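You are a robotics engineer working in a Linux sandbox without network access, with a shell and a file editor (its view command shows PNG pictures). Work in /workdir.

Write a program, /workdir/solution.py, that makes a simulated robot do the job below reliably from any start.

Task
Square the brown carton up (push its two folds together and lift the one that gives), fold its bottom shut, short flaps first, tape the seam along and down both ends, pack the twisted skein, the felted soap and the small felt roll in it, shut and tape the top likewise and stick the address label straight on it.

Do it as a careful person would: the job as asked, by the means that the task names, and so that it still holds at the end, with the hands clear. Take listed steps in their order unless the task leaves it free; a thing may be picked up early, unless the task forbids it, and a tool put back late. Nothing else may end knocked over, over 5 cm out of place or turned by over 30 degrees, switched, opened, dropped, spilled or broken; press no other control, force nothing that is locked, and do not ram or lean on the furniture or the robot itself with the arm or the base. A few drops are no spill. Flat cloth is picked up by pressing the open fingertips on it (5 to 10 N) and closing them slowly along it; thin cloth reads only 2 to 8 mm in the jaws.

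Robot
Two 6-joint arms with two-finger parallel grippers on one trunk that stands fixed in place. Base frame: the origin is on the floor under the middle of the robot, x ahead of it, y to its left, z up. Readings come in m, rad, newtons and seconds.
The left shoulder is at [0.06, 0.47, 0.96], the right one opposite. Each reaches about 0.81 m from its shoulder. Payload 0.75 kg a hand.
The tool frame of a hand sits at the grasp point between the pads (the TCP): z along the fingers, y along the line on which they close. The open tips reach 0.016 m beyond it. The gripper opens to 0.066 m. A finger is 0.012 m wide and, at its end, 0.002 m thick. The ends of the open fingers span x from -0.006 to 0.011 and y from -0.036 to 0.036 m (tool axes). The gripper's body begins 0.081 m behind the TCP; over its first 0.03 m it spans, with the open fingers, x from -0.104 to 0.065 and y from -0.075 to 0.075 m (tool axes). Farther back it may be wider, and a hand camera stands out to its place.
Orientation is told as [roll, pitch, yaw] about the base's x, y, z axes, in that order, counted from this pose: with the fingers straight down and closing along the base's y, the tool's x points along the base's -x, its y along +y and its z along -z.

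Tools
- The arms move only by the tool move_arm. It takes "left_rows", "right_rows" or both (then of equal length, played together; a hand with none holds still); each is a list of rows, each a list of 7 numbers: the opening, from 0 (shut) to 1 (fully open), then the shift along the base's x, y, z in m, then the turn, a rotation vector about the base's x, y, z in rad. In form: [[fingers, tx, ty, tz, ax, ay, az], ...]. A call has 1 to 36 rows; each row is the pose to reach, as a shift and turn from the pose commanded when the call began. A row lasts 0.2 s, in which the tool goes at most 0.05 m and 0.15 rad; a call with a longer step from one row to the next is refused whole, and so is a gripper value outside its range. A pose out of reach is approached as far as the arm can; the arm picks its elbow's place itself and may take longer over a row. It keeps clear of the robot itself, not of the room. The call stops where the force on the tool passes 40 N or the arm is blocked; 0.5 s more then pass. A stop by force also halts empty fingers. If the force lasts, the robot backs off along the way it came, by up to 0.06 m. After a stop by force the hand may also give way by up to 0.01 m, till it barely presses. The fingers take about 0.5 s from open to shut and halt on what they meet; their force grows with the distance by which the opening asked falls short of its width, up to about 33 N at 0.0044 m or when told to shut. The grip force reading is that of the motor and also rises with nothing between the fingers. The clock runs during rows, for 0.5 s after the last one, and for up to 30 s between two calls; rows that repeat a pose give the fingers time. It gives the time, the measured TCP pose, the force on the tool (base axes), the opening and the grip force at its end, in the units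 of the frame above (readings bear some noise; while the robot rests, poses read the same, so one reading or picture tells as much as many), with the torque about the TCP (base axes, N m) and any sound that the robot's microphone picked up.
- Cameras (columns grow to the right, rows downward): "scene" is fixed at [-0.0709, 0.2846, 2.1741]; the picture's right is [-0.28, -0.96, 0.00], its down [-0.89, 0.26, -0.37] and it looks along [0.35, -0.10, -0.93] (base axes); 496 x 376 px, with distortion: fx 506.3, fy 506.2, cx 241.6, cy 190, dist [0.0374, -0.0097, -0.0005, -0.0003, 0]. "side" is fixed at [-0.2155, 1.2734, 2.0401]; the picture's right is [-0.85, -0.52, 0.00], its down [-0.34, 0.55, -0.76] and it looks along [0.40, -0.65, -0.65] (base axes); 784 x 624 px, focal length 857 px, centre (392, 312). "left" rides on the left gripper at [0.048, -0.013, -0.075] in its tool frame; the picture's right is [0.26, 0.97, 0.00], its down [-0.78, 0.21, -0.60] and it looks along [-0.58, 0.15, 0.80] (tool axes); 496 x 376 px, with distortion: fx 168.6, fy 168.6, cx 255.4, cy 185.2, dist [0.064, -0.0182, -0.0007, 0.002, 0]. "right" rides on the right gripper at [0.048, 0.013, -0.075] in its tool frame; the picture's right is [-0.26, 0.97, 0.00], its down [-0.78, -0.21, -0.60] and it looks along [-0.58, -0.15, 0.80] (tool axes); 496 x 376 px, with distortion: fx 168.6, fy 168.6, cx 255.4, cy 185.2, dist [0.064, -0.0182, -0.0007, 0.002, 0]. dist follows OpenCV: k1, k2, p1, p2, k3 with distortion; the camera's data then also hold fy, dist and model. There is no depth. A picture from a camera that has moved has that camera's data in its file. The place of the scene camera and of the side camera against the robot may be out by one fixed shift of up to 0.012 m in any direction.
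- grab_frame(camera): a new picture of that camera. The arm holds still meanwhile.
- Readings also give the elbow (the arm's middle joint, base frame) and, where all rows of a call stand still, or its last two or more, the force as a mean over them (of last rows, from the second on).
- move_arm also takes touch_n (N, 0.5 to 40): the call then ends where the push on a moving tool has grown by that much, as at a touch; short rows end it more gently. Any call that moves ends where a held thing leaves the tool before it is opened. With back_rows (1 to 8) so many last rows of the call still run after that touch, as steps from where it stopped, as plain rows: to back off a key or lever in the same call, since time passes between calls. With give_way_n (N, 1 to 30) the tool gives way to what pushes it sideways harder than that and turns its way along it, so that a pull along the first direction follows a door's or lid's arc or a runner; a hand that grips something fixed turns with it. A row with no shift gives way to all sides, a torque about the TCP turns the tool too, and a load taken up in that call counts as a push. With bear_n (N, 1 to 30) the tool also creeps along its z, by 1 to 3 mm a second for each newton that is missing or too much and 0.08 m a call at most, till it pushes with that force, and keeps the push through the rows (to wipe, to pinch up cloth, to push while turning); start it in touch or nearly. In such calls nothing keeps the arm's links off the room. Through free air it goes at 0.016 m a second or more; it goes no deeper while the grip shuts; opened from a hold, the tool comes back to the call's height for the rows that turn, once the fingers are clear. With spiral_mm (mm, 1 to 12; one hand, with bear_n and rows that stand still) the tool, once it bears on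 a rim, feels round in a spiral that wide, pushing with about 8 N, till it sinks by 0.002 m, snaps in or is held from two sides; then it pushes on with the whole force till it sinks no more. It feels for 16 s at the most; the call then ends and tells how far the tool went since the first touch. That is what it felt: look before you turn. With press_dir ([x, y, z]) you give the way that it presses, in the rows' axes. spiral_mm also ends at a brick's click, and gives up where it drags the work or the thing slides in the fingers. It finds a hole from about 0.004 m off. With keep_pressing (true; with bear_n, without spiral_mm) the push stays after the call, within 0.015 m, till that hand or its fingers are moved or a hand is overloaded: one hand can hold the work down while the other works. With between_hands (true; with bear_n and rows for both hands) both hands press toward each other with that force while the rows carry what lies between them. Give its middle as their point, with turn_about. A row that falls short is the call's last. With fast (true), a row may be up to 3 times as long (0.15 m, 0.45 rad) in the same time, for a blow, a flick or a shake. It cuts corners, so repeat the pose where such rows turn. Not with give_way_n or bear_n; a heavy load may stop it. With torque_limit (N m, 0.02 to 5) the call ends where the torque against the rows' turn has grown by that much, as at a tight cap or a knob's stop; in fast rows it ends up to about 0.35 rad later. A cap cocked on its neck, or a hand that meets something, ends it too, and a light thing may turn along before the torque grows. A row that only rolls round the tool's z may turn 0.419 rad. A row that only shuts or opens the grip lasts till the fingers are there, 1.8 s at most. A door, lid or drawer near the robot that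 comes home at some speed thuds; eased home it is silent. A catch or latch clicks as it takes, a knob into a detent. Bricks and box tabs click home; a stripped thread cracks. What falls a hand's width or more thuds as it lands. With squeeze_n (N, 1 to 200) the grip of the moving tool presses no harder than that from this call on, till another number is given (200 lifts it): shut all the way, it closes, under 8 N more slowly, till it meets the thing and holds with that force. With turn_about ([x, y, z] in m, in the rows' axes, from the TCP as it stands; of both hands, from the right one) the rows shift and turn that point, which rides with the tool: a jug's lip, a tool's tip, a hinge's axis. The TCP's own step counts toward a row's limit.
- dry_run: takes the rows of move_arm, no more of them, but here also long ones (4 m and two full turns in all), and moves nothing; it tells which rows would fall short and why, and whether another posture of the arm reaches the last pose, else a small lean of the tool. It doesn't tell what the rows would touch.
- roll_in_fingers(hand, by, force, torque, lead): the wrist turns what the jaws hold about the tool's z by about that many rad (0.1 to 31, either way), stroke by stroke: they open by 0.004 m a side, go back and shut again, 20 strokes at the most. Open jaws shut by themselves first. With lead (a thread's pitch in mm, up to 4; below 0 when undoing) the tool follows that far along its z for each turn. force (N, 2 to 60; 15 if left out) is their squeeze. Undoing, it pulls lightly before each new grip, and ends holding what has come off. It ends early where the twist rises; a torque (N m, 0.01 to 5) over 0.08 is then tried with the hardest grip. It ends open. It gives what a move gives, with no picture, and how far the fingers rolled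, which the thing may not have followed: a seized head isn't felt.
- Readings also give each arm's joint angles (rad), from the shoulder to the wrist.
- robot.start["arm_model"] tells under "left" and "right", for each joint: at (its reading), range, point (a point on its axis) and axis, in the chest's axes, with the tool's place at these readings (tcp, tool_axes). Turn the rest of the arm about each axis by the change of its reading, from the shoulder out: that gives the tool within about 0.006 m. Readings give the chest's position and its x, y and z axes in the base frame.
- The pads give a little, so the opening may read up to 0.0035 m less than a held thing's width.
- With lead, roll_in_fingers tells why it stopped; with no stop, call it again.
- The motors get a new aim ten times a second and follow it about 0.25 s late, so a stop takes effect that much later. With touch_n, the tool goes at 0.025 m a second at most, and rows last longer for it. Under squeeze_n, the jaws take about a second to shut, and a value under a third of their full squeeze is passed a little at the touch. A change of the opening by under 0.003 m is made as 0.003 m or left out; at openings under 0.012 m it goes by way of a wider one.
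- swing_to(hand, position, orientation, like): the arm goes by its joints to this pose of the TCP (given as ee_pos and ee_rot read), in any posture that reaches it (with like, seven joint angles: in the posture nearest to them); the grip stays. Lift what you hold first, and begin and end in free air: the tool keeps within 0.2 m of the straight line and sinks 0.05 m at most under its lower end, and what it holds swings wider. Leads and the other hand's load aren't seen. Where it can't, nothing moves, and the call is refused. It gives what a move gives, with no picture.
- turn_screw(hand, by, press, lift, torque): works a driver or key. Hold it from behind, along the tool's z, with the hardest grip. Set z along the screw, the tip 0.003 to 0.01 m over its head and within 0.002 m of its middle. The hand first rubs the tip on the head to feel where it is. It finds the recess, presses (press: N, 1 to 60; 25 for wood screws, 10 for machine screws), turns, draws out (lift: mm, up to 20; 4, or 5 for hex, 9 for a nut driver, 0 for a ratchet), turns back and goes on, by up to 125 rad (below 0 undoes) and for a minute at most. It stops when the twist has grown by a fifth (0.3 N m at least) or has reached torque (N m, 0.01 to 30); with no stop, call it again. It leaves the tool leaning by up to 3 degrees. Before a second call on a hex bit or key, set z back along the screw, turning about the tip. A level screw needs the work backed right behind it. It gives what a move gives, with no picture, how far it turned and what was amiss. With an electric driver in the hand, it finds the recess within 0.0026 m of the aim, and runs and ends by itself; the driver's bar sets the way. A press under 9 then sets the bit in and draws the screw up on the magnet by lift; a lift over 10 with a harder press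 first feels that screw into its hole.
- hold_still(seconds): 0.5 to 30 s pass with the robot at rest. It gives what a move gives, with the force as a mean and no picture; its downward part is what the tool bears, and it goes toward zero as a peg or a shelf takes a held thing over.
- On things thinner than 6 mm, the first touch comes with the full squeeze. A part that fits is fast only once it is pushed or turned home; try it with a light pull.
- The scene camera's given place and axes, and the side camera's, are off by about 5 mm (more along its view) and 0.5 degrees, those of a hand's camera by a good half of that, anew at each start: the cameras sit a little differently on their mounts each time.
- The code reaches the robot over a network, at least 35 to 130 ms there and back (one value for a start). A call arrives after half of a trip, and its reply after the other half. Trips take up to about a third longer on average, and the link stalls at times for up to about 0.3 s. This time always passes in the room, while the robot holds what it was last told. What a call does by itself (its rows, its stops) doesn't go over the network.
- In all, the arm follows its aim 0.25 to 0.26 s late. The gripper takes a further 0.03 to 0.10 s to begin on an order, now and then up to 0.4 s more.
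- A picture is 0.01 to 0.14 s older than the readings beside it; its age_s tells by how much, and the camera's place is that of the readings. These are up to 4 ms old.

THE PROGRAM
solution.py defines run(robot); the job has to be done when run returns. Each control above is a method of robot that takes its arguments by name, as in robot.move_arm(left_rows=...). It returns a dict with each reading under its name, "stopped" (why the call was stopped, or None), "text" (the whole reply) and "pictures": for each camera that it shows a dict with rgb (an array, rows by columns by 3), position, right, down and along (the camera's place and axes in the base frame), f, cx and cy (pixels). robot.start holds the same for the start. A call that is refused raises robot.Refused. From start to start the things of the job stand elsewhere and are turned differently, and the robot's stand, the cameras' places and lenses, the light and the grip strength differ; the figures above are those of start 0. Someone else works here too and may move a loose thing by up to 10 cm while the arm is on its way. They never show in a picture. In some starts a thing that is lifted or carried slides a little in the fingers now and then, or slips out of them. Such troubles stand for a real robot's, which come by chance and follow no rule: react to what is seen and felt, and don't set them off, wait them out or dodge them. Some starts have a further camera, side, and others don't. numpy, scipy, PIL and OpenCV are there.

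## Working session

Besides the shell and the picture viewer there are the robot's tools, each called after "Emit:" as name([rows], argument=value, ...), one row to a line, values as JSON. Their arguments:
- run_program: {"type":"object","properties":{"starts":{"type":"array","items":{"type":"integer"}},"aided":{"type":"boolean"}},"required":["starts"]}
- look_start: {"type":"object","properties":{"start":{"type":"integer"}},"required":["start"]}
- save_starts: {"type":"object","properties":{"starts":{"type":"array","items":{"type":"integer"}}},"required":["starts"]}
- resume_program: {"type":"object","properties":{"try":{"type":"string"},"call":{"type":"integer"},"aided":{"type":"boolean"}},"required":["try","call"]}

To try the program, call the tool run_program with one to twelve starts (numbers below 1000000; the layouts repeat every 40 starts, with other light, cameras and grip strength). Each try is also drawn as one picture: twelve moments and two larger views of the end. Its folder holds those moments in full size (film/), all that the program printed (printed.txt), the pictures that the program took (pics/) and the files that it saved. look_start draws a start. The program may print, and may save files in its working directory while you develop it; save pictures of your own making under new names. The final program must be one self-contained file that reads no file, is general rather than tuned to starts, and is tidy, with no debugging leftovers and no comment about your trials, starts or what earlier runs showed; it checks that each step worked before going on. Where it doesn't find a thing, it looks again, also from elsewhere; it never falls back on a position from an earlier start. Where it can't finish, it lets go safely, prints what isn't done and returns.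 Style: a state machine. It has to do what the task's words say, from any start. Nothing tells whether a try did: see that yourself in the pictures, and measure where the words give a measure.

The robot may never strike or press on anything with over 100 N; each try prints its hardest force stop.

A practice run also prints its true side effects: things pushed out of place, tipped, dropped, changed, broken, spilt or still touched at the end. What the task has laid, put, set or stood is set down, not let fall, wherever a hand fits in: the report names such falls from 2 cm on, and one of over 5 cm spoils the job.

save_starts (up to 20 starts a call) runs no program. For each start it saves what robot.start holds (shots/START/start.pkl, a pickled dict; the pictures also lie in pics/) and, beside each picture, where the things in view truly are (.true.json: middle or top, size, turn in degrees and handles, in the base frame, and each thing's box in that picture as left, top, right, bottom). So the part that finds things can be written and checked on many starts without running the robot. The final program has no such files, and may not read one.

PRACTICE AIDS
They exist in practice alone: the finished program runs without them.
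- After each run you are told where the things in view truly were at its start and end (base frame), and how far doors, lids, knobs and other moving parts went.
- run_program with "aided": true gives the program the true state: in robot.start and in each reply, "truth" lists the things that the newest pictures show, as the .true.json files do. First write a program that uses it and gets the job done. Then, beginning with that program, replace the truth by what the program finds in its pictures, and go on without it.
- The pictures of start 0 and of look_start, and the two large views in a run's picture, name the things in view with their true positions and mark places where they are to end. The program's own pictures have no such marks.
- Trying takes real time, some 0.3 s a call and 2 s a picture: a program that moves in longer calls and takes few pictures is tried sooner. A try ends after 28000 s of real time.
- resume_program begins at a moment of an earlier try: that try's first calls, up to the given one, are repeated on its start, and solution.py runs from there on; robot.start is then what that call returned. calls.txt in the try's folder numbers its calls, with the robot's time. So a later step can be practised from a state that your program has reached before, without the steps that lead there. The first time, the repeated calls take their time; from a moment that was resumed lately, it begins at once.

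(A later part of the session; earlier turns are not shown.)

```bash
cd /workdir && sed -n 560,1135p dev/src/c_job.py
```

```text
            return [stage.pinched(flap, 0, *grasp) for stage in stages] + [after.pinched(flap, 8, *grasp)]

        for arm, flap, side in ((self.L, NEAR, -1), (self.R, FAR, 1)):
            options = [(0.02 * abs(tilt - 10), *grasp, flap, *grasp) for tilt in (-10, 0, 10, 20, 30, 42)
                       for grasp in [(0.025 * side, tilt * side, 90 - 90 * side)]]
            _, *grasps[arm] = self.pinch(arm, flap, options, lambda p, R, *grasp: onward(*grasp))
            if arm is self.L and (self.carton.yaw > -32 or self.R.range_to(self.carton.crease(FAR)[0]) > 0.64):
                self.carry(arm, after.numbers[:3])
                self.watch(self.R)
        ways = {arm: onward(*grasp) for arm, grasp in grasps.items()}
        after.flaps[:] = self.carton.flaps
        self.expect(after)
        self.go({arm: [(*pose, None, -1.5 * Z) for pose in way] for arm, way in ways.items()}, step=0.012)
        self.hands.jaws(ways, 0.45, NONE)

    def fold_short(self):
        """Push both short flaps in at once, so that the pushes cancel."""
        def push(flap):
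            inward, way = carton.crease(flap)[2], []
            for angle in range(0, 101, 10):
                axes = rot(np.cross(inward, Z), ramp(angle, 0, 60, 5, 25)) @ lean(carton.yaw + 90, 10)
                point = carton.on_flap(flap, angle, 0.052, 0.002) + 0.025 * heading(carton.yaw + 90)
                way.append(tip_at(point + 0.015 * axes[:, 1] * np.sign(axes[:, 1] @ inward), axes, 0.45,
                                  ramp(angle, 0, 30, 0, 4) * (cos(angle) * inward - sin(angle) * Z)))
            return way

        fresh = max(self.carton.flaps[[FAR, NEAR]]) < 14
        if fresh:
            self.true_up()
        carton = self.carton
        ways = {self.L: push(NEAR), self.R: push(FAR)}
        if not fresh:
            self.hands.travel({arm: (way[0][0] + 0.05 * Z, *way[0][1:]) for arm, way in ways.items()})
            self.confirm()
        self.go(ways, step=0.01)
        carton.flaps[[FAR, NEAR]] = 60, 100
        self.leave_flap(self.R, FAR)
        self.watch(flaps=[FAR])
        if carton.flaps[FAR] > 40:
            return "crease_far"
        self.leave_flap(self.L, NEAR)
        self.inspect()
        return "spread"

    def leave_flap(self, arm, flap):
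        inward = self.carton.crease(flap)[2]
        self.go({arm: [(arm.aim[0] + up * Z - out * inward, None, None, NONE) for up, out in ((0.055, 0.03), (0.1, 0.1))]}, step=0.02)

    def crease_far(self):
        """Pinch the far flap well down toward its wall, so that it stays shut by itself."""
        R, carton = self.R, self.carton
        middle, _, inward, _ = carton.crease(FAR)

        def press(tilt):
            aside = ramp(tilt, 18, 26, 0.028, 0.038) * heading(carton.yaw + 90)
            return [tip_at(middle + (inside - 0.036) * inward + aside + z * Z, lean(carton.yaw + 90, tilt), 1)
                    for inside, z in ((0.03, 0.11), (0.035, 0.05), (0.046, 0.015), (0.046, -0.006), (0.042, -0.028))]

        way = press(*self.hands.enter(R, [(0.02 * tilt, tilt) for tilt in (6, 12, 18, 26)], press, ["carton"]))
        self.go({R: way[1]}, free=True)
        self.go({R: way[2:]}, step=0.01)
        self.go({R: [(R.aim[0] - 0.002 * inward, None, grip) for grip in (0.8, 0.6, 0.4)]})
        self.hands.jaws([R], 0.19 if self.visits["crease_far"] == 1 else 0)
        self.hands.jaws([R], 1)
        self.go({R: way[0]}, step=0.02)
        self.leave_flap(self.L, NEAR)
        carton.flaps[[FAR, NEAR]] = 100, 60
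        return self.inspect()

    def fold_near(self):
        """Slide the carton to where it is taped; there one finger keeps the near flap down and the other backs the left wall."""
        L, R = self.L, self.R
        if self.carton.flaps[RIGHT] <= HALF_SHUT:
            self.hold(R, -0.035, self.taping_berth())
        carton, seam, left = self.carton, heading(self.carton.yaw), heading(self.carton.yaw + 90)
        way = self.push_short(NEAR, np.linspace(25, 102, 7), 0.077, 35, 1, 2.5)
        self.hands.travel({L: (way[0][0] - 0.02 * seam, *way[0][1:])})
        self.go({L: (way[1][0] - 0.02 * seam,)}, free=True)
        self.go({L: way[2:] + [(way[-1][0] - 0.033 * (1 - grip) * left, None, grip) for grip in (0.85, 0.7, 0.55, 0.44)]}, step=0.01)
        carton.flaps[NEAR] = 100
        self.let_go(R)
        self.watch(R)
        if norm(L.tip - carton.on_flap(NEAR, 100, 0.05) - 0.0585 * left) > 0.02:
            raise Trouble("the near flap has not gone down")
        return "fold_right"

    def fold_right(self):
        """Fold the right long flap over the short ones, pushing against the left hand."""
        L, R, carton = self.L, self.R, self.carton
        inward, angles = carton.crease(RIGHT)[2], np.linspace(min(0.0, carton.flaps[RIGHT]), 90, 10)

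        def push(skew, tilt, roll):
            axes = lean(azimuth(inward) + skew, tilt, roll)
            shift = -0.027 * heading(carton.yaw) - 0.034 * axes[:, 1] * np.sign(axes[2, 1])
            arc = [tip_at(carton.on_flap(RIGHT, angle, ramp(angle, 45, 90, 0.056, 0.045), 0.004) + shift, axes, 1,
                          5 * cos(angle) * inward - np.interp(angle, [0, 45, 90], [2, 5, 12]) * Z) for angle in angles]
            return [(arc[0][0] - 0.05 * inward + 0.02 * Z, axes, 1), (arc[0][0] - 0.03 * inward, axes)] + arc

        options = [(0.02 * abs(skew) + 0.02 * abs(tilt - 45), skew, tilt, roll) for skew in (0, 12, 24) for tilt in (35, 45, 55) for roll in (90, -90)]
        way = push(*self.hands.enter(R, options, push))
        self.go({R: way[1]}, free=True)
        self.go({R: way[2:], L: [(None, None, None, -4.5 * cos(angle) * inward - 2.5 * Z) for angle in angles]}, step=0.012)
        if R.p[2] > R.aim[0][2] + 0.012:
            self.go({R: way[-3:] + way[-1:] * 8}, step=0.006)
        carton.flaps[RIGHT], before = 90, carton.numbers.copy()
        self.watch()
        if R.p[2] > R.aim[0][2] + 0.012 or apart(before, carton.numbers) > 0.03:
            raise Trouble("the right flap has not gone down")
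        return "fold_left"

    def fold_left(self):
        """Fold the left long flap, and hold both long flaps down with the left hand."""
        L, R, carton = self.L, self.R, self.carton
        inward, axes = carton.crease(LEFT)[2], lean(carton.yaw, 35)

        def straddle(angle):
            grip = ramp(angle, 60, 90, 1, 0.8)
            point = carton.on_flap(LEFT, angle, ramp(angle, 0, 90, 0.055, 0.048), 0.0025) - 0.072 * heading(carton.yaw)
            return tip_at(point + 0.033 * grip * inward, axes, grip,
                          ramp(angle, 0, 20, 0, 6) * cos(angle) * inward - np.interp(angle, [0, 60, 90], [0, 6, 16]) * Z)

        way = [straddle(angle) for angle in (-40, -25, 0, 10, 20, 30, 45, 55, 65, 75, 85, 90) if angle > min(carton.flaps[LEFT], 90) - 15]
        if norm(L.tip - carton.top) > 0.12:
            self.hands.travel({L: (way[0][0] + 0.04 * Z, axes, 1, NONE)})
        else:
            self.go({L: [(L.aim[0] + 0.025 * Z - 0.004 * inward, None, None, NONE), (L.aim[0] + 0.05 * Z - 0.006 * inward, axes, 1)]}, step=0.015)
        self.go({L: way}, step=0.01)
        self.go({R: [(R.p + 0.03 * Z, None, None, NONE), (R.p + 0.08 * Z + 0.06 * inward,)]})
        carton.flaps[:] = 90
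        self.watch(R, flaps=[LEFT])
        if carton.flaps[LEFT] < 40 or abs(L.tip[2] - carton.top[2]) > 0.009 or self.astray:
            raise Trouble("the long flaps have not gone down as they should")
        return "take_gun"

    # ------------------------------------------------------------ taping

    def to_handle(self, place, tilt, skew, behind=0.0, roll=180):
        """The way down to the tape gun's handle; it slants where the arm would be too stretched to lift the gun."""
        p, axes = level(place, TABLE + 0.029) + rot(Z, place[2]) @ (HANDLE - behind * X), lean(place[2] + skew, tilt, roll)
        back = ramp(self.R.range_to(p), 0.56, 0.63, 0, 0.06) * heading(place[2])
        return [(p + z * Z - k * back, axes, 0.85) for z, k in ((0.13, 1), (0.062, 0), (0, 0))]

    @property
    def gun_astray(self):
        return norm((self.places["gun"] - self.homes["gun"][0]) * vec(1, 1, 0.0015)) > 0.02

    def hemming(self, *grasp):
        """How deep the hand at the gun's handle, fingers and all, would reach into what stands around."""
        return overlap(self.R.balls(*self.to_handle(self.places["gun"], *grasp)[2]), self.solid["label"] + self.solid.get("carton", []))

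    def seat_cost(self, seat):
        way = self.taping(seat)
        return self.R.rate(way)[0] + 40 * max(0.0, self.R.postures(*way[1][:2])[1] + 0.04)

    def grasp_gun(self, options, yielding=0.0):
        """Shut the right hand on the gun's handle; tells whether it holds it. Its home yields by a share to where it lies."""
        R, old = self.R, self.homes["gun"][0]

        def home():
            return old + yielding * (self.places["gun"] - old)

        way = self.reach_for(R, "gun", options, lambda *grasp: self.to_handle(self.places["gun"], *grasp) + self.to_handle(home(), *grasp)[::-1])
        if yielding and self.gun_astray and self.hemming(35, 0) > 0.004:
            raise Trouble("the fingers have no room at the tape gun")
        self.go({R: way[2]}, step=0.012)
        self.hands.jaws([R], 0)
        if not 0.018 < R.width < 0.026:
            self.let_go(R)
            return False
        self.taken(R, "gun", home(), way[:2:-1])
        return True

    def drag_gun(self):
        """Slide the tape gun to its home, by the part of its handle that the fingers get at."""
        R = self.R
        self.locate("gun", R)
        grasps = [(tilt, 0, behind, roll) for tilt in (-20, 0, 20, 35) for behind in (0, 0.04, 0.08) for roll in (0, 180)]
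        if self.gun_astray and self.grasp_gun([(100 * self.hemming(*grasp) + 10 * grasp[2], *grasp) for grasp in grasps]):
            (home, way), R.holds = self.homes["gun"], None
            self.go({R: (*way[2], None, 0.5 * GUN_WEIGHT)}, step=0.005, swing=0.04)
            self.note("gun", home)
        return "recover"

    def take_gun(self):
        """A gun that someone has moved will be put back midway between its two places."""
        R = self.R
        if not self.grasp_gun([(self.seat_cost(gun_seat(tilt)) + 0.04 * abs(skew), tilt, skew)
                               for tilt in range(25, 41, 5) for skew in (-6, -3, 0, 3, 6)], 0.5):
            return "recover" if self.gun_astray else "take_gun"
        self.seat = gun_seat(math.degrees(math.acos(-R.R[2, 2])))
        self.go({R: (self.to_handle(self.places["gun"], 0, 0)[0][0], None, None, GUN_WEIGHT)}, step=0.015)
        return "right_gun"

    def right_gun(self):
        """A gun that has sagged in the fingers shortens the reach: it is set right against the carton's side."""
        R, right = self.R, heading(self.carton.yaw - 90)
        best = min(map(gun_seat, range(28, 45, 4)), key=self.seat_cost)

        def way(x, pitch):
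            poses = [(self.gun_pose(seat, x, z, pitch), off) for seat, z, off in
                     ((self.seat, 0.04, 0.14), (self.seat, -0.025, 0.125), (self.seat, -0.025, 0.103), (best, -0.025, 0.1), (best, -0.02, 0.125), (best, 0.05, 0.125))]
            return [(p + off * right, *more) for (p, *more), off in poses]

        options = [(3 * abs(x - 0.04), x, pitch) for x in (0.0, 0.04, 0.08) for pitch in (-70, -90, -110, -130)]
        self.seat_gun()
        chosen = self.hands.enter(R, options, way)
        for _ in range(3):
            self.seat_gun()
            if self.seat_cost(self.seat) < self.seat_cost(best) + 0.35 or self.seat[1][2, 0] < best[1][2, 0] + 0.07:
                break
            self.go({R: way(*chosen)}, step=0.012, swing=0.06)
        return "tape"

    def seat_gun(self):
        """Look how the gun sits in the right hand."""
        if self.R.width < 0.012:
            raise Trouble("the tape gun is not in the hand")
        seat, share = find_held_gun(self.eyes.look(self.R), self.R.p, self.R.R)
        origin, axes = self.seat = seat if share > 0.72 else self.seat
        self.R.load = np.array([(*(origin + axes @ part), radius) for part, radius in
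                                ((HUB, 0.058), (ROLLER - 0.02 * X, 0.035), (HANDLE - 0.09 * X, 0.018))])

    @property
    def roller(self):
        return self.seat[0] + self.seat[1] @ ROLLER

    @property
    def roller_at(self):
        """Where the roller is, from the middle of the carton's top and in its axes."""
        return (self.R.p + self.R.R @ self.roller - self.carton.top) @ rot(Z, self.carton.yaw)

    def gun_pose(self, seat, x, z, pitch, forward=0.0, down=0.0):
        """The way point for a point of the roller's way. At the walls the gun is turned against the arm's yielding."""
        seam = heading(self.carton.yaw)
        nose, side = sin(pitch) * Z - cos(pitch) * seam, np.cross(seam, Z)
        axes = rot(Z, -np.sign(x) * ramp(abs(x), 0.08, 0.119, 0, 4)) @ np.column_stack([nose, np.cross(side, nose), side]) @ seat[1].T
        return self.carton.top + x * seam + z * Z - axes @ (seat[0] + seat[1] @ ROLLER), axes, None, GUN_WEIGHT + forward * seam - down * Z

    def taping(self, seat):
        return [self.gun_pose(seat, *point) for point in sum(TO_THE_WALL + ON_THE_WALL[:1] + UP_THE_WALL + ONTO_THE_TOP + ALONG_THE_TOP + DOWN_THE_WALL, [])]

    def seat_under(self, push=0.0):
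        """The gun twists in the fingers as it is pushed against a wall: its seat once that push has dropped to this."""
        now = self.R.push @ heading(self.carton.yaw)
        back = rot(Z, azimuth(self.seat[1][:, 0]) * (min(push / now, 1.0) - 1 if abs(now) > 1 else 0.0))
        return back @ self.seat[0], back @ self.seat[1]

    def roll_tape(self, stretches, *axes):
        """Lead the roller, steering it sideways and along these axes. Gives the number of rips heard as the tape unrolls."""
        self.hands.heard = ""
        for stretch in stretches:
            self.seat_gun()
            self.go({self.R: [self.gun_pose(self.seat_under(*point[3:4]), *point) for point in stretch]}, step=0.007)
            for axis in (heading(self.carton.yaw + 90), *axes):
                self.R.steer(axis, self.roller)
        return self.hands.heard.count("rip")

    def start_tape(self):
        """Press the roller on the far wall, harder and higher till the tape takes, and roll it onto the top. Tells whether that worked."""
        self.roll_tape(TO_THE_WALL)
        for effort, stretch in zip(EFFORTS, ON_THE_WALL):
            if self.roll_tape([stretch]):
                break
        rips = self.roll_tape(harder(UP_THE_WALL, max(effort, EFFORTS[1])) + ONTO_THE_TOP)
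        caught = bool(self.roller_at[0] > 0.085)
        return rips + self.roll_tape(OVER_THE_EDGE * caught + ALONG_THE_TOP[:1]) >= 2 and self.roller_at[0] < 0.07

    def end_tape(self):
        """Roll down the near wall; again and harder where the tape does not take or the roller rides up over the edge."""
        for effort in EFFORTS:
< truncated lines 271-302 >
...t(point, axes, 0, -12 * Z)]

        way = press(*self.hands.enter(self.L, [(0.0, roll) for roll in (90, -90)], press))
        self.go({self.L: way[1]}, free=True)
        self.go({self.L: way[2]}, step=0.006)

    def tape(self):
        """Roll tape up the far wall, along the seam and down the near wall, and tear it off over the blade.

        The left hand holds the flaps down till the tape does, and then steps aside.
        """
        self.hands.enter(self.R, [(0.0,)], lambda: self.taping(self.seat), ["carton", "hand"])
        laid = self.start_tape()
        if laid and self.L.grip:
            self.step_aside()
            self.steady()
        laid = laid and self.roll_tape(ALONG_THE_TOP[1:]) >= 4 and self.end_tape()
        self.tear_tape()
        if not laid and self.visits["tape"] % 2:
            return "right_gun"
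        self.step_aside()
        return "put_gun"

    def put_gun(self):
        self.seat_gun()
        self.put_back(self.R)
        return "check_tape"

    def check_tape(self):
        """Look at the seam and at both end walls; where no tape shows, from higher up either, another strip is laid."""
        carton, views = self.carton, []
        self.watch(self.L, self.R, flaps=[LEFT, RIGHT])
        for rise in (33, 46):
            self.hands.travel({arm: self.lookout(arm, carton.top - 0.04 * Z, bearing, rise, 0.26) for arm, bearing in ((self.L, 125), (self.R, 62))})
            views += self.eyes.look_all()
            shown = carton.tape_shown(views)
            if (shown[np.isfinite(shown)] > 0.17).all():
                self.taped.add(carton.pose)
                self.visits.clear()
                carton.flaps[:] = 90
                return self.next_step()
        return "shove" if self.astray else "fold_left"

    # ------------------------------------------------------------ turning the carton over

    def heave(self, after, along, heights, options):
        """Take the carton between both hands and move it into another pose. Options: dislike, spin and slant of a hand."""
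        carton = self.carton

        def way(arm, spin, slant):
            inward = heading(carton.yaw - 90 * arm.side)
            axes = rot(heading(carton.yaw + 90), -spin) @ lean(azimuth(inward), 90 - slant)
            p = tip_at(carton.middle + along * heading(carton.yaw) - 0.0735 * inward + 0.009 * Z, axes)[0]
            poses = self.swing(p, axes, after, heights, -1)
            pushes = [10 * heading(yaw - 90 * arm.side) for yaw in np.linspace(carton.yaw, after.yaw, len(poses))]
            end, last, out = poses[-1][0] + (after.lift - 0.003 - heights[-1]) * Z, poses[-1][1], -unit(pushes[-1])
            return ([(p - 0.05 * inward + 0.05 * Z, axes, 0.7, NONE), (p - 0.025 * inward, axes), (p - 0.003 * inward, axes), (p, axes, 0.7, pushes[0])]
                    + [(*pose, None, push) for pose, push in zip(poses, pushes)]
                    + [(end, last), (end, last, None, NONE), (end + 0.03 * out, last), (end + 0.05 * out + 0.07 * Z, last)])

        ways = {}
        for arm in (self.L, self.R):
            ways[arm] = way(arm, *self.hands.enter(arm, options, lambda *chosen: way(arm, *chosen), ["carton", "hand"]))
        self.confirm()
        self.go({arm: poses[1] for arm, poses in ways.items()}, free=True)
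        self.expect(after)
        for part, step in ((slice(2, 4), 0.01), (slice(4, -4), 0.02), (slice(-4, -1), 0.008), (slice(-1, None), 0.03)):
            self.go({arm: poses[part] for arm, poses in ways.items()}, step=step)
        return self.inspect()

    def shove(self):
        """Bring a carton whose flaps give no hold any more back to where it is taped."""
        after = self.carton.at(self.taping_berth())
        return self.heave(after, -0.01, [after.lift + 0.012] * 4, [(0.02 * slant, 0, slant) for slant in (10, 20, 30, 40, 55)])

    def tip_over(self):
        """Turn the carton onto its far end."""
        options = [(0.03 * abs(slant - 7) + 0.002 * abs(spin - 15), spin, slant) for spin in (-45, -15, 15, 45) for slant in (7, 12, 17)]
        return self.heave(Carton("on end", *self.berth(0, 0.05)), -0.05, (0.138, 0.162, 0.176, 0.179, 0.171, 0.153, 0.125), options)

    def set_upright(self):
        """Take the left flap and stand the carton on its taped bottom."""
        goals = {yaw: Carton("upright", *self.berth(yaw, self.packing_y)) for yaw in (-20, -10, 0, 10)}

        def onward(p, R, yaw):
            return self.swing(p, R, goals[yaw], (0.109, 0.135, 0.145, 0.142, 0.13, 0.112, 0.088, 0.052))

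        options = [(0.01 * abs(tilt - 40) + 0.01 * abs(yaw + 20), 0.015, -tilt, roll, yaw)
                   for tilt in (20, 30, 40) for roll in (0, 180) for yaw in goals]
        way, yaw = self.pinch(self.L, LEFT, options, onward)
        self.set_down(self.L, way, goals[yaw])
        self.let_go(self.L)
        return self.inspect()

    # ------------------------------------------------------------ packing

    def both_sides(self, way_for):
        """Lead each hand along its way for the long flap on its side, both at once, so that their pushes cancel."""
        ways, options = {}, [(0.01 * abs(tilt - 15), tilt, roll) for tilt in (5, 15, 25, 35, 45) for roll in (0, 180)]
        for arm, flap in ((self.L, LEFT), (self.R, RIGHT)):
            ways[arm] = way_for(flap, *self.hands.enter(arm, options, lambda *chosen: way_for(flap, *chosen), ["carton", "hand"]))
        self.confirm()
        self.go({arm: way[1] for arm, way in ways.items()}, free=True)
        self.go({arm: way[2:-1] for arm, way in ways.items()}, step=0.01)
        self.go({arm: way[-1] for arm, way in ways.items()})

    def spread(self):
        """Bend both long flaps outward, so that a hand fits between them, or else a short flap."""
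        carton, limit = self.carton, -80 if self.to_pack else -20

        def bend(flap, tilt, roll):
            inward = carton.crease(flap)[2]
            axes = rot(np.cross(inward, Z), 20) @ lean(carton.yaw, tilt, roll)
            finger = 0.033 * axes[:, 1] * np.sign(axes[:, 1] @ inward)
            radius = 0.056 if carton.flaps[flap] > min(carton.flaps[[LEFT, RIGHT]]) + 8 else 0.046
            arc = [tip_at(carton.on_flap(flap, angle, radius, -0.002) - finger, axes, 1, 6 * (sin(angle) * Z - cos(angle) * inward))
                   for angle in np.linspace(carton.flaps[flap], limit, 7)]
            return ([(arc[0][0] + 0.02 * inward + z * Z, axes, 1, NONE) for z in (0.07, 0)] + arc
                    + [(arc[1][0] + 0.008 * inward + z * Z, axes, 1, NONE) for z in (0.005, 0.07)])

        self.both_sides(bend)
        carton.flaps[[LEFT, RIGHT]] = limit / 2
        return self.inspect()

    def look_inside(self):
        """Note which things lie in the carton."""
        carton = self.carton
        self.hands.travel({self.L: tip_at(carton.middle + 0.15 * Z - 0.01 * heading(carton.yaw), lean(carton.yaw - 10, 14, 180), 1)})
        view = self.eyes.look(self.L)
        floor = level(carton.middle, TABLE + 0.035) + np.array([rot(Z, carton.yaw) @ vec(x, y, 0) for x in np.linspace(-0.1, 0.1, 41)
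                                                                for y in np.linspace(-0.065, 0.065, 27)])
        self.packed |= {name for name in ITEMS if name in self.homes and (view.shows(PARTS[name][0][0], floor) > 0).sum() > 15}

    def grasp(self, name):
        """Shut the left hand on a thing to pack; tells whether it holds it."""
        L, (length, width, _) = self.L, SIZES[name]

        def take(turned, tilt):
            place, grip = self.places[name], min(1.0, (width + 0.022) / JAWS)
            return [tip_at(level(place, TABLE + z), lean(place[2] + turned, tilt), grip, NONE) for z in (0.11, 0.05, 0.007)]

        way = self.reach_for(L, name, [(0.03 * abs(tilt - 4), turned, tilt) for turned in (0, 180) for tilt in (-8, 4, 14)], take)
        self.hands.settle(L, within=0.002)
        self.go({L: way[2]}, step=0.01)
        self.hands.jaws([L], 0)
        if not width - 0.014 < L.width < width + 0.005:
            self.hands.jaws([L], 1)
            self.go({L: way[0]})
            return False
        self.taken(L, name, self.places[name], way)
        L.load = np.array([(k * (length / 2 - 0.015), 0, 0.004, 0.028) for k in (-1, 0, 1)])
        return True

    def pick(self):
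        """Take up the next thing that is not in the carton."""
        self.look_inside()
        if not self.to_pack:
            return self.inspect()
        if not self.grasp(self.to_pack[0]):
            return "pick"
        self.go({self.L: (self.L.aim[0] + 0.173 * Z,)}, step=0.015)
        return "stow"

    def stow(self):
        """Lay the thing into the carton: two go side by side, the third in the groove between them."""
        L, carton, name = self.L, self.carton, self.L.holds
        along, aside, high = ITEMS[name]
        bed, seam = level(carton.middle) + rot(Z, carton.yaw) @ vec(along, aside, 0), heading(carton.yaw)
        shaft = [tip_at(bed + k * (0.007 + along) * -seam + z * Z, rot(seam, 410 * aside * slant) @ lean(carton.yaw, tilt))
                 for k, z, slant, tilt in ((1, 0.215, 0, 22), (1, 0.14, 0, 14), (1, 0.09, 1, 10), (0, high + 0.01, 1, 2), (0, high, 1, 2))]
        self.hands.travel({L: shaft[0]})
        self.confirm()
        self.go({L: shaft[1:3]}, step=0.02, free=True)
        self.go({L: shaft[3:]}, step=0.012)
        self.hands.lower(L, high - 0.015)
        self.hands.jaws([L], min(1.0, (SIZES[name][1] + 0.009) / JAWS))
        self.go({L: [(L.aim[0] + 0.035 * Z,)] + shaft[2::-1]}, step=0.015)
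        return "pick"

    def gather(self):
        """Bend both long flaps in, so that they spring back upright."""
        carton = self.carton

        def bend(flap, tilt, roll):
            inward = carton.crease(flap)[2]
            axes = rot(np.cross(inward, Z), 24) @ lean(carton.yaw, tilt, roll)
            arc = [tip_at(carton.on_flap(flap, angle, 0.048, 0.004) + min(0.0, 0.03 * sin(angle)) * inward, axes, 0, 4 * inward)
                   for angle in np.linspace(carton.flaps[flap], -8 - 0.55 * carton.flaps[flap], 7)]
            return ([(arc[0][0] - 0.015 * inward + z * Z, axes, 0, NONE) for z in (0.07, 0)] + arc
                    + [(arc[-1][0] - 0.05 * inward, axes, 0, NONE), (arc[-1][0] - 0.06 * inward + 0.07 * Z, axes)])

        self.both_sides(bend)
        carton.flaps[[LEFT, RIGHT]] = AJAR
        return self.inspect()

    # ------------------------------------------------------------ labelling

    def laying(self, toward, axes):
        """The way that sets the hanging end of the label on the carton and lowers the rest after it."""
        end = self.carton.top + 0.052 * heading(toward) - 0.024 * heading(self.carton.yaw + 90)
        return [tip_at(end - 0.092 * cos(angle) * heading(toward) + (0.095 * sin(angle) + up) * Z, rot(Z, toward) @ axes)
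                for angle, up in ((45, 0.035), (45, 0), (30, 0), (15, 0), (4, 0))]

    def label_on_top(self):
        """The place of the label on the carton, if it lies there."""
        views = [self.eyes.look(arm) for arm in (self.L, self.R) if not arm.holds] + [self.eyes.look()]
        place, score = spot("label", views, self.carton.top, 0.06, self.carton.top[2] - PARTS["label"][0][1])
        return place if score > 0.5 and not self.R.holds else None

    def take_label(self):
        """Pinch the label's free edge and peel it off the dispenser."""
        R = self.R
        if R.holds:
            return "stick_label"

        def peel(skew, roll, turned):
            place, axes = self.places["label"], lean(0, 55, roll) @ rot(Y, skew)
            bite = self.label_bite + np.interp(skew, [-60, 0, 30, 60], [0.012, 0, 0, 0.005])
            edge, back = level(place, TABLE + 0.079) - bite * heading(place[2]), -rot(Z, place[2]) @ unit(level(axes[:, 2], 0) + 0.3 * X)
            way = [tip_at(edge + far * back + up * Z, rot(Z, place[2]) @ axes, 0.7) for far, up in ((0.06, 0.05), (0.04, 0), (0, 0), (0.01, 0.09))]
            return way + self.laying(self.carton.yaw + turned, axes)

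        options = [(0.0003 * skew ** 2, skew, roll, turned) for skew in range(-60, 61, 15) for roll in (90, -90) for turned in (0, 180)]
        way = self.reach_for(R, "label", options, peel)
        self.hands.settle(R)
        off, share = label_offset(self.eyes.look(R), self.places["label"])
        self.go({R: (way[2][0] + off * (share > 0.45),)}, step=0.008)
        self.hands.settle(R, within=0.002)
        self.hands.jaws([R], 0)
        R.holds, R.load, self.label_grip = "label", np.array([(0, 0, 0.075, 0.05)]), rot(Z, -self.places["label"][2]) @ R.R
        caught = R.width > 0.0025
        if not caught:
            self.go({R: way[3][:2]}, step=0.008)
            if R.width > 0.00015 or not self.lies_before(R, "label"):
                return "stick_label"
        self.label_bite += 0.005 if caught else -0.004
        self.let_go(R)
        return "take_label"

    def reach_top(self, points):
        """Travel with the left hand to above the carton; gives the way of its fingertips down onto each point and up again."""
        def dabs(tilt, roll):
            return [tip_at(point + z * Z, lean(self.carton.yaw - 90, tilt, roll), 0.6, push * Z)
                    for point in points for z, push in ((0.025, 0), (0, -6), (0.025, 0))]

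        return dabs(*self.hands.enter(self.L, [(0.02 * tilt, tilt, roll) for tilt in (15, 25, 35, 45) for roll in (0, 180)], dabs))

    def stick_label(self):
        """Lay the label along the seam, and hold it down while the right fingers slide off it."""
        L, R, carton = self.L, self.R, self.carton
        toward, = self.hands.enter(R, [(0.0, carton.yaw + turned) for turned in (0, 180)], lambda toward: self.laying(toward, self.label_grip))
        ahead, left = heading(toward), heading(carton.yaw + 90)
        self.hands.settle(R)
        self.confirm()
        self.go({R: self.laying(toward, self.label_grip)[1:]}, step=0.006)
        way = self.reach_top([carton.top + 0.022 * ahead - 0.014 * left])
        self.go({L: way[1]}, step=0.005)
        self.hands.jaws([R], 0.15)
        self.go({R: (R.aim[0] - 0.04 * ahead,)}, step=0.004)
        self.go({R: (R.aim[0] - 0.02 * ahead - 0.08 * left + 0.05 * Z,), L: way[2]})
        return self.inspect()

    def press_label(self):
        """Press the label on all over, and see that it lies straight."""
        L, place = self.L, self.label_on_top()
        if place is not None:
            points = [level(place, self.carton.top[2]) + rot(Z, place[2]) @ vec(x, y, 0)
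                      for x, y in ((-0.025, 0.02), (-0.025, -0.02), (0.025, -0.02), (0.025, 0.02))]
            self.go({L: self.reach_top(points)}, step=0.008)
        self.watch(L, self.R)
        place = self.label_on_top()
        if place is None:
            return "take_label"
        self.labelled = abs(wrap(place[2] - self.carton.yaw, 180)) < 8
        return "done" if self.labelled else "give_up"
```

```bash
cd /workdir && cat dev/src/a_base.py
```

```text
"""Squares, tapes, packs, shuts and labels a carton with two arms.

Lengths are in metres, forces in newtons and angles in degrees, except joint angles and rotation vectors (rad).
"""
import collections
import contextlib
import functools
import itertools
import math
import re

import cv2
import numpy as np
from scipy.optimize import least_squares
from scipy.spatial.transform import Rotation

X, Y, Z = np.eye(3)
NONE = np.zeros(3)
DOWN = np.diag([-1.0, 1.0, -1.0])
TIP, JAWS = 0.016, 0.066
TABLE = 0.74
LONG, SHORT, HIGH, FLAP, BOARD = 0.21, 0.14, 0.101, 0.07, 0.0035


class Trouble(Exception):
    """A step cannot be finished."""


class Stopped(Trouble):
    """The robot ended a motion early."""


# ---------------------------------------------------------------- geometry

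def vec(*a):
    return np.array(a, float)


def norm(v):
    return math.sqrt(np.dot(v, v))


def unit(v):
    return np.asarray(v, float) / norm(v)


def units(v):
    return v / (np.linalg.norm(v, axis=-1, keepdims=True) + 1e-12)


def sin(degrees):
    return math.sin(math.radians(degrees))


def cos(degrees):
    return math.cos(math.radians(degrees))


def ramp(x, x0, x1, y0, y1):
    return float(np.interp(x, [x0, x1], [y0, y1]))


def turn(rv):
    return cv2.Rodrigues(np.asarray(rv, float))[0]


def rot(axis, degrees):
    return turn(unit(axis) * math.radians(degrees))


def rotvec(R):
    return Rotation.from_matrix(R).as_rotvec()


def heading(degrees):
    return vec(cos(degrees), sin(degrees), 0)


def azimuth(v):
    return math.degrees(math.atan2(v[1], v[0]))


def wrap(angle, period=360.0):
    return (angle + period / 2) % period - period / 2


def level(p, z=TABLE):
    return vec(p[0], p[1], z)


def lean(toward, tilt, roll=0.0):
    """Tool axes with the fingers tilted from straight down toward a heading, then rolled."""
    return rot(Z, toward) @ rot(Y, -tilt) @ DOWN @ rot(Z, roll)


def tip_at(point, R, grip=None, push=None):
    """A way point that puts the middle between the fingertips at a point."""
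    return point - TIP * R[:, 2], R, grip, push


def block(middle, yaw, size):
    """An obstacle: middle, axes and half sizes."""
    return np.asarray(middle, float), rot(Z, yaw), np.asarray(size, float) / 2


def between(low, high):
    return block(np.add(low, high) / 2, 0, np.subtract(high, low))


def depths(balls, blocks):
    """How deep the balls (rows of x, y, z, radius) reach into each of the blocks."""
    found = []
    for middle, axes, half in blocks:
        out = np.abs((balls[:, :3] - middle) @ axes) - half
        gap = np.linalg.norm(np.maximum(out, 0), axis=1) + np.minimum(out.max(axis=1), 0) - balls[:, 3]
        found.append(max(0.0, -gap.min()))
    return np.array(found)


def overlap(balls, blocks):
    return depths(balls, blocks).max(initial=0.0)


# ---------------------------------------------------------------- arms

class Arm:
    """Kinematics, corrected readings and the running command of one arm."""

    JOINTS = [0, 1, 3, 4, 5, 6]
    FRICTION = vec(0.0018, 0.0104, 0.0068, 0.0039, 0.0031, 0.0031)
    SAG = vec(0.0, 0.0375, 0.0174, 0.006, 0.051, 0.0)
    GIVE = 1 / vec(70, 250, 230, 80, 150, 80)
    BODY = np.array([[0, y, -0.095, 0.02] for y in (-0.06, -0.03, 0, 0.03, 0.06)]
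                    + [[0, 0, z, 0.042] for z in (-0.125, -0.16, -0.2)]
                    + [[0.05, 0, -0.088, 0.018], [-0.06, 0, -0.115, 0.028], [-0.095, 0, -0.112, 0.028]])

    def __init__(self, name, start):
        self.name, self.side = name, 1 if name == "left" else -1
        model, chest = start["arm_model"][name], np.array(start["chest position"])
        self.q0 = np.array(model["at"])[self.JOINTS]
        self.range = np.array(model["range"])[self.JOINTS]
        self.points = np.array(model["point"])[self.JOINTS] + chest
        self.axes = np.array([unit(model["axis"][k]) for k in self.JOINTS])
        self.p0 = np.array(model["tcp"]) + chest
        self.R0 = Rotation.from_matrix(np.array(model["tool_axes"]).T).as_matrix()
        tcp, _, points, axes = self.fk(np.zeros(6))
        self.shoulder, self.upper = points[1], points[2] - points[1]
        self.fore, self.hand = norm(points[4] - points[2]), norm(tcp - points[4])
        self.signs = np.sign(axes.sum(axis=1))
        self.offset, self.shift = np.zeros(6), np.zeros(3)
        self.grip, self.drag, self.push, self.load = 1.0, np.zeros(6), NONE, np.zeros((0, 4))
        self.holds = None
        self.read(start)
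        self.adopt()
        self.cmd = self.command(self.p, self.R, self.q)

    def read(self, reply):
        self.raw = (np.array(reply[self.name + "_ee_pos"], float),
                    Rotation.from_euler("xyz", reply[self.name + "_ee_rot"]).as_matrix() @ DOWN,
                    np.array(reply[self.name + "_joint angles"], float)[self.JOINTS])
        self.force = np.array(reply[self.name + "_force"], float)
        self.width = reply[self.name + "_width"]
        self.correct()

    def correct(self):
        """The true pose: the joints stand off their readings by fixed amounts."""
        p, R, q = self.raw
        self.q = q + self.offset
        (p0, R0), (p1, R1) = self.fk(q)[:2], self.fk(self.q)[:2]
        self.p, self.R = p + p1 - p0 + self.shift, R1 @ R0.T @ R

    def adopt(self):
        """Take the measured pose as the aim."""
        self.aim, self.aim_q = (self.p.copy(), self.R.copy()), self.q.copy()

    @property
    def tip(self):
        return self.p + TIP * self.R[:, 2]

    @property
    def miss(self):
        return norm(self.p - self.aim[0]) + 0.05 * norm(rotvec(self.R @ self.aim[1].T))

    def range_to(self, place):
        """The level distance from the shoulder."""
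        return norm(place[:2] - self.shoulder[:2])

    def fk(self, q):
        R, t, points, axes = np.eye(3), NONE, np.empty((6, 3)), np.empty((6, 3))
        for k in range(6):
            points[k], axes[k] = R @ self.points[k] + t, R @ self.axes[k]
            R = R @ turn(self.axes[k] * (q[k] - self.q0[k]))
            t = points[k] - R @ self.points[k]
        return R @ self.p0 + t, R @ self.R0, points, axes

    def pose(self, q):
        p, R = self.fk(q)[:2]
        return p + self.shift, R

    def postures(self, p, R):
        """Both sets of joint angles that give this pose, and how far the wrist is beyond full stretch."""
        reach = p - self.shift - self.hand * R[:, 2] - self.shoulder
        upper, fore = norm(self.upper), self.fore
        beyond = norm(reach) - 0.982 * (upper + fore)
        span = norm(reach) - max(beyond, 0.0)
        bend = math.acos(max(-1.0, (span ** 2 - upper ** 2 - fore ** 2) / (2 * upper * fore)))
        slope = math.acos(reach[2] / norm(reach)) - math.atan2(fore * math.sin(bend), upper + fore * math.cos(bend))
        waist, crank = math.atan2(reach[1], reach[0]), math.atan2(self.upper[0], self.upper[2])
        M = turn(-Y * (slope + bend)) @ turn(-Z * waist) @ R
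        roll, spin = math.atan2(M[1, 2], M[0, 2]), math.atan2(M[2, 1], -M[2, 0])
        pitch = math.atan2(math.hypot(M[0, 2], M[1, 2]), M[2, 2])
        both = [vec(waist, slope - crank, bend + crank, roll + k * math.pi, pitch * (1 - 2 * k), spin + k * math.pi)
                for k in (0, 1)]
        return [wrap(q * self.signs, 2 * math.pi) for q in both], beyond

    def droop(self, p, R):
        """The shoulder's angle at this pose."""
        return self.postures(p, R)[0][0][1]

    def eased(self, elbow):
        """The pose with this angle of the elbow and the shoulder as it is, in which the fingers still point at their aim."""
        (p, R), wrist = self.aim, self.fk(np.r_[self.aim_q[:2], elbow, self.aim_q[3:]])[2][4] + self.shift
        return wrist + self.hand * unit(p - wrist), turn(np.cross(R[:, 2], unit(p - wrist))) @ R

    def follow(self, p, R, near):
        """The posture nearest to a given one, whatever the joints' ranges."""
        both, beyond = self.postures(p, R)
        return near + min((wrap(q - near, 2 * math.pi) for q in both), key=norm), beyond

    def room(self, q):
        """How far each joint is from the end of its range."""
        return np.minimum(q - self.offset - self.range[:, 0], self.range[:, 1] - q + self.offset)

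    def ik(self, p, R, near=None):
        """The posture for a pose, and by how much it fails to give it."""
        q, beyond = self.follow(p, R, self.aim_q if near is None else near)
        inside = np.clip(q, *(self.range.T + self.offset))
        return inside, max(beyond, 0.0) + 0.2 * norm(q - inside)

    def command(self, p, R, q):
        """The pose to ask for, so that the soft joints come to rest at p, R."""
        at, axes_now, points, axes = self.fk(q)
        lever = np.cross(axes, at - 0.1 * axes_now[:, 2] - points) @ Z
        dq = self.drag + self.SAG * lever + self.GIVE * (np.cross(axes, at - points) @ self.push) - self.offset
        there, axes_there = self.fk(q + dq)[:2]
        return p - self.shift + there - at, axes_there @ axes_now.T @ R

    def hardest(self, direction):
        """The push that takes the command as far from the tool as the robot allows without calling it blocked."""
        at, _, points, axes = self.fk(self.q)
        levers = np.cross(axes, at - points)
        return 0.072 / norm(self.GIVE * (levers @ direction) @ levers)

    def row(self, p, R, gain):
        """Advance the aim to p, R and give the pose to ask for."""
        q, miss = self.ik(p, R)
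        if miss > 0.002:
            p, R = self.pose(q)
        self.drag = np.clip(self.drag + gain * (q - self.aim_q), -self.FRICTION, self.FRICTION)
        self.aim, self.aim_q = (p, R), q
        return self.command(p, R, q)

    def halt(self, row, reset):
        """A stop leaves the command on the row's line as far along as the tool got, or resets it to hold the tool there."""
        (p0, _), (p1, R1) = row
        along = unit(p1 - p0) if norm(p1 - p0) > 1e-5 else NONE
        self.push = NONE
        self.adopt()
        self.cmd = p0 + along * np.clip(np.dot(self.raw[0] - p0, along), 0.0, norm(p1 - p0)), R1
        if reset:
            self.cmd = self.command(self.p, self.R, self.q)

    def shrugs_off(self, why, goal):
        """Whether a stop on the way to a goal is harmless: a row out of reach, a low shoulder that sticks as it rises, or the loss of nothing."""
        stuck = "force on the tool" in why and self.q[1] > max(0.75, self.droop(*goal[:2]) + 0.03)
        short = "out of reach" in why and "would meet" not in why
        return self.name + " hand" in why and (stuck or short or "left the tool" in why and not self.holds)

    def learn(self, gain):
        """In free air, what the tool misses its aim by is put down to the command."""
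        (p, R), (cp, cR) = self.aim, self.cmd
        self.cmd = cp + gain * (self.p - p), turn(gain * rotvec(self.R @ R.T)) @ cR

    def steer(self, axis, point=NONE):
        """Likewise, but only along one axis and for a point that rides with the tool; the next move makes it good."""
        miss = 0.7 * np.dot(self.p + self.R @ point - self.aim[0] - self.aim[1] @ point, axis) * axis
        self.cmd, self.aim = ((p + miss, R) for p, R in (self.cmd, self.aim))
        self.aim_q = self.ik(*self.aim)[0]

    def balls(self, p, R, grip=None):
        """The hand as balls; with an opening also its fingers and what they hold."""
        local = self.BODY
        if grip is not None:
            fingers = [[0.002, k * (grip * JAWS / 2 + y), z, r] for k in (1, -1)
                       for y, z, r in ((0.002, 0.01, 0.007), (0.006, -0.012, 0.013), (0.012, -0.04, 0.022))]
            local = np.vstack([local, fingers, self.load])
        return np.column_stack([p + local[:, :3] @ R.T, local[:, 3]])

    def blocks(self):
        """The hand and forearm, where they are aimed, as obstacles for the other arm."""
        p, R = self.aim
        points = self.fk(self.aim_q)[2]
        spans = [((-0.02, -0.077, -0.115), (0.02, 0.077, -0.076)), ((-0.12, -0.025, -0.14), (0.066, 0.025, -0.08)),
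                 ((-0.04, -0.04, -0.24), (0.04, 0.04, -0.1)),
                 ((-0.02, -0.02 - self.grip * JAWS / 2, -0.08), (0.025, 0.02 + self.grip * JAWS / 2, -0.02))]
        hand = [(p + R @ np.add(low, high) / 2, R, np.subtract(high, low) / 2) for low, high in spans]
        return hand + [block(points[4] + (points[2] - points[4]) * k, 0, [0.07] * 3) for k in (0.2, 0.4, 0.6)]

    def strain(self, poses, q):
        """What it costs in reach, joint room and turning of the wrist to lead the tool from a posture through these poses."""
        worst, turned = 0.0, 0.0
        for p, R, *_ in poses:
            last, (q, beyond) = q, self.follow(p, R, q)
            tight = np.maximum(0.0, 0.2 - self.room(q))
            worst = max(worst, 100 * max(0.0, beyond) + 10 * max(0.0, beyond + 0.052) + 20 * np.dot(tight, tight)
                        + np.interp(abs(q[4]), [0, 0.25, 0.5], [1.7, 0.2, 0]))
            turned += abs(q[3] - last[3])
        return worst + 0.1 * turned

    def rate(self, poses):
        """The least cost of these poses, with that of getting to the posture to begin in; and that posture."""
        return min(((self.strain(poses, q) + 0.03 * norm(q - self.aim_q) + 0.2 * (q[4] * self.aim_q[4] < 0) + 0.5 * (q[4] < 0), q)
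                    for q in self.postures(*poses[0][:2])[0]), key=lambda rated: rated[0])


class Hands:
    """Moves one arm or both through way points, each (position, axes, opening, push); None keeps a part."""

    PACE = vec(16, 16, 14, 9, 10, 9)

    def __init__(self, robot):
        self.robot, self.heard = robot, ""
        self.L, self.R = Arm("left", robot.start), Arm("right", robot.start)
        self.solid = {"table": [between((0.15, -1, 0), (1, 1, TABLE))],
                      "stand": [between((-0.5, -0.7, 0), (0.195, 0.7, 0.862))],
                      "shoulders": [block(arm.shoulder - 0.04 * Z, 0, (0.16, 0.16, 0.2)) for arm in (self.L, self.R)]}

    def other(self, arm):
        return self.R if arm is self.L else self.L

    @staticmethod
    def fill(ways, now, step, swing):
        """Cut the ways into rows of equal number.

        A shoulder starts to rise gently, and stays slow while its arm is stretched, or its strain would read as a blow.
        """
        rows, speed = {arm: [] for arm in ways}, 0.0
        for i in range(max(map(len, ways.values()))):
            goal = {}
            for arm, way in ways.items():
                given = (*way[min(i, len(way) - 1)], None, None, None)
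                goal[arm] = tuple(old if new is None else new for old, new in zip(now[arm], given))
            turns = {arm: rotvec(goal[arm][1] @ now[arm][1].T) for arm in ways}
            n = max(max(norm(goal[arm][0] - now[arm][0]) / step, norm(turns[arm]) / swing,
                        norm(goal[arm][3] - now[arm][3]) / 2.5) for arm in ways)
            rise = max(1e-9, *(arm.droop(*now[arm][:2]) - arm.droop(*goal[arm][:2]) for arm in ways))
            shares, fastest = [], ramp(max(arm.postures(*now[arm][:2])[1] for arm in ways), -0.06, -0.025, 0.09, 0.022)
            while sum(shares) < 1 - 1e-6:
                speed = min(rise / max(n, 1.0), speed + 0.012, fastest)
                shares.append(speed / rise)
            for arm in ways:
                (p, R, _, push), (target, _, grip, pushed) = now[arm], goal[arm]
                rows[arm] += [(p + (target - p) * k, turn(turns[arm] * k) @ R, grip, push + (pushed - push) * k)
                              for k in np.cumsum(shares) / sum(shares)]
            now = goal
        return rows

    def play(self, rows, gain):
        """Send rows to the robot. Where it ends the call early, gives the reason and the number of the last row played."""
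        asked, lists = {arm: [arm.cmd] for arm in (self.L, self.R)}, {}
        for arm in rows:
            lists[arm.name + "_rows"] = []
            for p, axes, arm.grip, arm.push in rows[arm]:
                (cp, cR), (lp, lR) = arm.row(p, axes, gain), asked[arm][-1]
                shift, rv = cp - lp, rotvec(cR @ lR.T)
                cp = lp + shift / max(1.0, norm(shift) / 0.049)
                cR = turn(rv / max(1.0, norm(rv) / 0.147)) @ lR
                asked[arm].append((cp, cR))
                lists[arm.name + "_rows"].append([float(v) for v in (arm.grip, *(cp - arm.cmd[0]), *rotvec(cR @ arm.cmd[1].T))])
            arm.cmd = asked[arm][-1]
        reply = self.robot.move_arm(**lists)
        self.note(reply)
        short = re.search(r"\w+ hand out of reach.*", reply["text"])
        why = reply["stopped"] or short and max(arm.miss for arm in rows) > 0.012 and short.group()
        if not why:
            return None, None
        played = int((re.findall(r"row (\d+)", why) or [1])[0])
        for arm, poses in asked.items():
            arm.halt(poses[played - 1:played + 1] if arm in rows else poses * 2, "measured one" in why)
            arm.grip = rows[arm][played - 1][2] if arm in rows else arm.grip
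        return why, played - 1

    def go(self, ways, step=0.03, swing=0.11, free=False, gain=5.0, patience=3):
        """Raises Stopped where the robot ends the motion early for a reason that matters. free: the hands end in free air."""
        ways = {arm: [way] if isinstance(way, tuple) else list(way) for arm, way in ways.items()}
        now = {arm: (*arm.aim, arm.grip, arm.push) for arm in (self.L, self.R)}
        rows = self.fill(ways, now, step, swing)
        for first in range(0, max(map(len, rows.values())), 36):
            why, last = self.play({arm: rows[arm][first:first + 36] for arm in ways}, gain)
            if why:
                rest = {arm: rows[arm][first + last + 1:] or rows[arm][-1:] if arm in ways else [now[arm]] for arm in now}
                if not (patience and any(arm.shrugs_off(why, rest[arm][0]) for arm in now)):
                    raise Stopped(why)
                self.go(rest, step, swing, False, gain, patience - 1)
                break
        if free:
            for arm in ways:
                arm.learn(0.5)

    def note(self, reply):
        self.L.read(reply)
        self.R.read(reply)
        self.heard += "".join(re.findall(r"heard:(.*)", reply["text"]))

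    def jaws(self, arms, grip, push=None):
        """Open or shut the fingers where they stand; a hard squeeze may count as a block, and is then finished."""
        for arm in arms:
            arm.holds, arm.load = None, np.zeros((0, 4))
        for _ in range(2):
            with contextlib.suppress(Stopped):
                return self.go({arm: [(None, None, grip, push)] * 4 for arm in arms})

    def settle(self, *arms, within=0.0015):
        """Correct hands that are in free air till they rest at their aims."""
        for _ in range(3):
            off = [arm for arm in arms if arm.miss > within]
            if not off:
                return
            for arm in off:
                arm.learn(0.9)
                arm.aim_q = arm.ik(arm.p, arm.R)[0]
            self.go({arm: arm.aim for arm in off}, gain=12.0)

    def creep(self, goals, steps):
        """Move level in short steps, and correct the height after each."""
        starts = {arm: arm.aim[0] for arm in goals}
        for k in np.arange(1, steps + 1) / steps:
            self.go({arm: (level(starts[arm] + k * (p - starts[arm]), p[2]), *more) for arm, (p, *more) in goals.items()}, step=0.004)
            for arm in goals:
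                arm.steer(Z)

    def lower(self, arm, depth):
        """Go down in steps by at most this much, till the hand lags because something bears it."""
        lag = arm.p[2] - arm.aim[0][2]
        for _ in range(round(depth / 0.007)):
            self.go({arm: (arm.aim[0] - 0.007 * Z,)})
            if arm.p[2] - arm.aim[0][2] > lag + 0.005:
                return

    def obstacles(self, arm, ignore=()):
        found = [] if "hand" in ignore else self.other(arm).blocks()
        return found + [b for name, blocks in self.solid.items() if name not in ignore for b in blocks]

    def sample(self, arm, way):
        return self.fill({arm: way}, {arm: (*way[0][:2], arm.grip, NONE)}, 0.05, 0.25)[arm]

    def rate(self, arm, way, ignore=()):
        """What a way costs in reach, joint room and overlap of the hand's body with things."""
        poses = self.sample(arm, way)
        cost, first = arm.rate(poses)
        balls = np.vstack([arm.balls(p, R) for p, R, *_ in poses])
        return cost + 80 * overlap(balls, self.obstacles(arm, ignore)), first

    def choose(self, arm, options, way_for, ignore=()):
        """Of options (dislike, arguments for way_for), the arguments of the cheapest way, its posture and its cost."""
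        best = None
        for dislike, *arguments in sorted(options, key=lambda o: o[0]):
            if best and dislike >= best[2]:
                break
            cost, first = self.rate(arm, way_for(*arguments), ignore)
            if not best or dislike + cost < best[2]:
                best = arguments, first, dislike + cost
        return best

    def enter(self, arm, options, way_for, ignore=()):
        """Travel to the first point of the cheapest way and give its arguments."""
        arguments, first, _ = self.choose(arm, options, way_for, ignore)
        self.travel({arm: way_for(*arguments)[0]}, {arm: first})
        return arguments

    def route(self, arm, goal, q, grip):
        """Postures that lead to q with least overlap: directly, over higher points or by the arm's own side."""
        blocks, widest = self.obstacles(arm), max(grip, arm.grip)

        def raised(pose, near, up, back):
            back = max(back, 1.2 * arm.postures(pose[0] + up * Z, pose[1])[1] + 0.02)
            return arm.ik(pose[0] + up * Z + back * unit(level(arm.shoulder - pose[0], 0)), pose[1], near)[0]

        def steps(stops, pace):
            out = []
            for a, b in zip([arm.aim_q] + stops, stops):
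                n = max(1, math.ceil(np.abs((b - a) * pace).max()))
                out += [a + (b - a) * k / n for k in range(1, n + 1)]
            return out

        def reach(postures):
            return depths(np.vstack([arm.balls(*arm.pose(s), widest) for s in postures]) + vec(0, 0, 0, 0.02), blocks)

        lifts = ((0.08, 0.0), (0.16, 0.06))
        starts = [[]] + [[raised(arm.aim, arm.aim_q, *lift)] for lift in lifts]
        ends = [[]] + [[raised(goal, q, *lift)] for lift in lifts]
        aside = np.r_[arm.ik(vec(0.3, 0.36 * arm.side, 1.1), lean(0, 20))[0][:3], (arm.aim_q + q)[3:] / 2]
        routes = [a + middle + b + [q] for middle in ([], [aside]) for a in starts for b in ends]
        best, unavoidable = None, reach([arm.aim_q, q])
        for stops in sorted(routes, key=lambda stops: len(steps(stops, self.PACE))):
            depth = (reach(steps(stops, self.PACE)) - unavoidable).max()
            if not best or depth < best[0] - 0.002:
                best = depth, stops
            if depth < 0.002:
                break
        return steps(best[1], self.PACE)

    def flip(self, arm, q):
        """Rows cannot lead the wrist through its straight position, but a swing by the joints can. Tells whether it did."""
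        p, R = arm.command(*arm.pose(q), q)
        try:
            reply = self.robot.swing_to(hand=arm.name, position=p.tolist(), like=np.insert(q - arm.offset, 2, 0.0).tolist(),
                                        orientation=Rotation.from_matrix(R @ DOWN).as_euler("xyz").tolist())
        except self.robot.Refused:
            return False
        self.note(reply)
        arm.aim, arm.aim_q, arm.cmd = arm.pose(q), q, (p, R)
        if reply["stopped"]:
            arm.halt([arm.cmd] * 2, True)
            raise Stopped(reply["stopped"])
        return True

    def flip_aside(self, arm):
        """Bend the wrist the other way high up on the arm's own side."""
        before = np.r_[arm.ik(vec(0.4, 0.4 * arm.side, 1.2), lean(0, 50))[0][:3], 0, 0.3 * np.sign(arm.aim_q[4]), 0]
        self.travel({arm: arm.pose(before)}, {arm: before})
        if not self.flip(arm, before * vec(1, 1, 1, 1, -1, 1)):
            raise Stopped(f"the {arm.name} wrist does not swing over")

    def travel(self, goals, postures=None):
        """Go by the joints to way points in free air."""
        ways = {}
        for arm, goal in goals.items():
            p, R, grip, push = (*goal, None, None)[:4]
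            q = arm.ik(p, R, (postures or {}).get(arm, arm.rate([goal])[1]))[0]
            route = [arm.aim_q] + self.route(arm, goal, q, arm.grip if grip is None else grip)
            ways[arm] = [(*arm.pose(s), grip, push) for s in route]
            if q[4] * arm.aim_q[4] < 0:
                bends = np.sign(q[4]) * np.array(route)[:, 4]
                before = max(np.flatnonzero(bends < -0.3), default=0)
                after = min(before + np.flatnonzero(bends[before:] > 0.3), default=len(route) - 1)
                self.go({arm: ways[arm][:before + 1]}, step=0.045, swing=0.14)
                if not self.flip(arm, route[after]):
                    self.flip_aside(arm)
                    return self.travel(goals, {**(postures or {}), arm: q})
                ways[arm] = ways[arm][after:]
        self.go(ways, step=0.045, swing=0.14, free=True)
```

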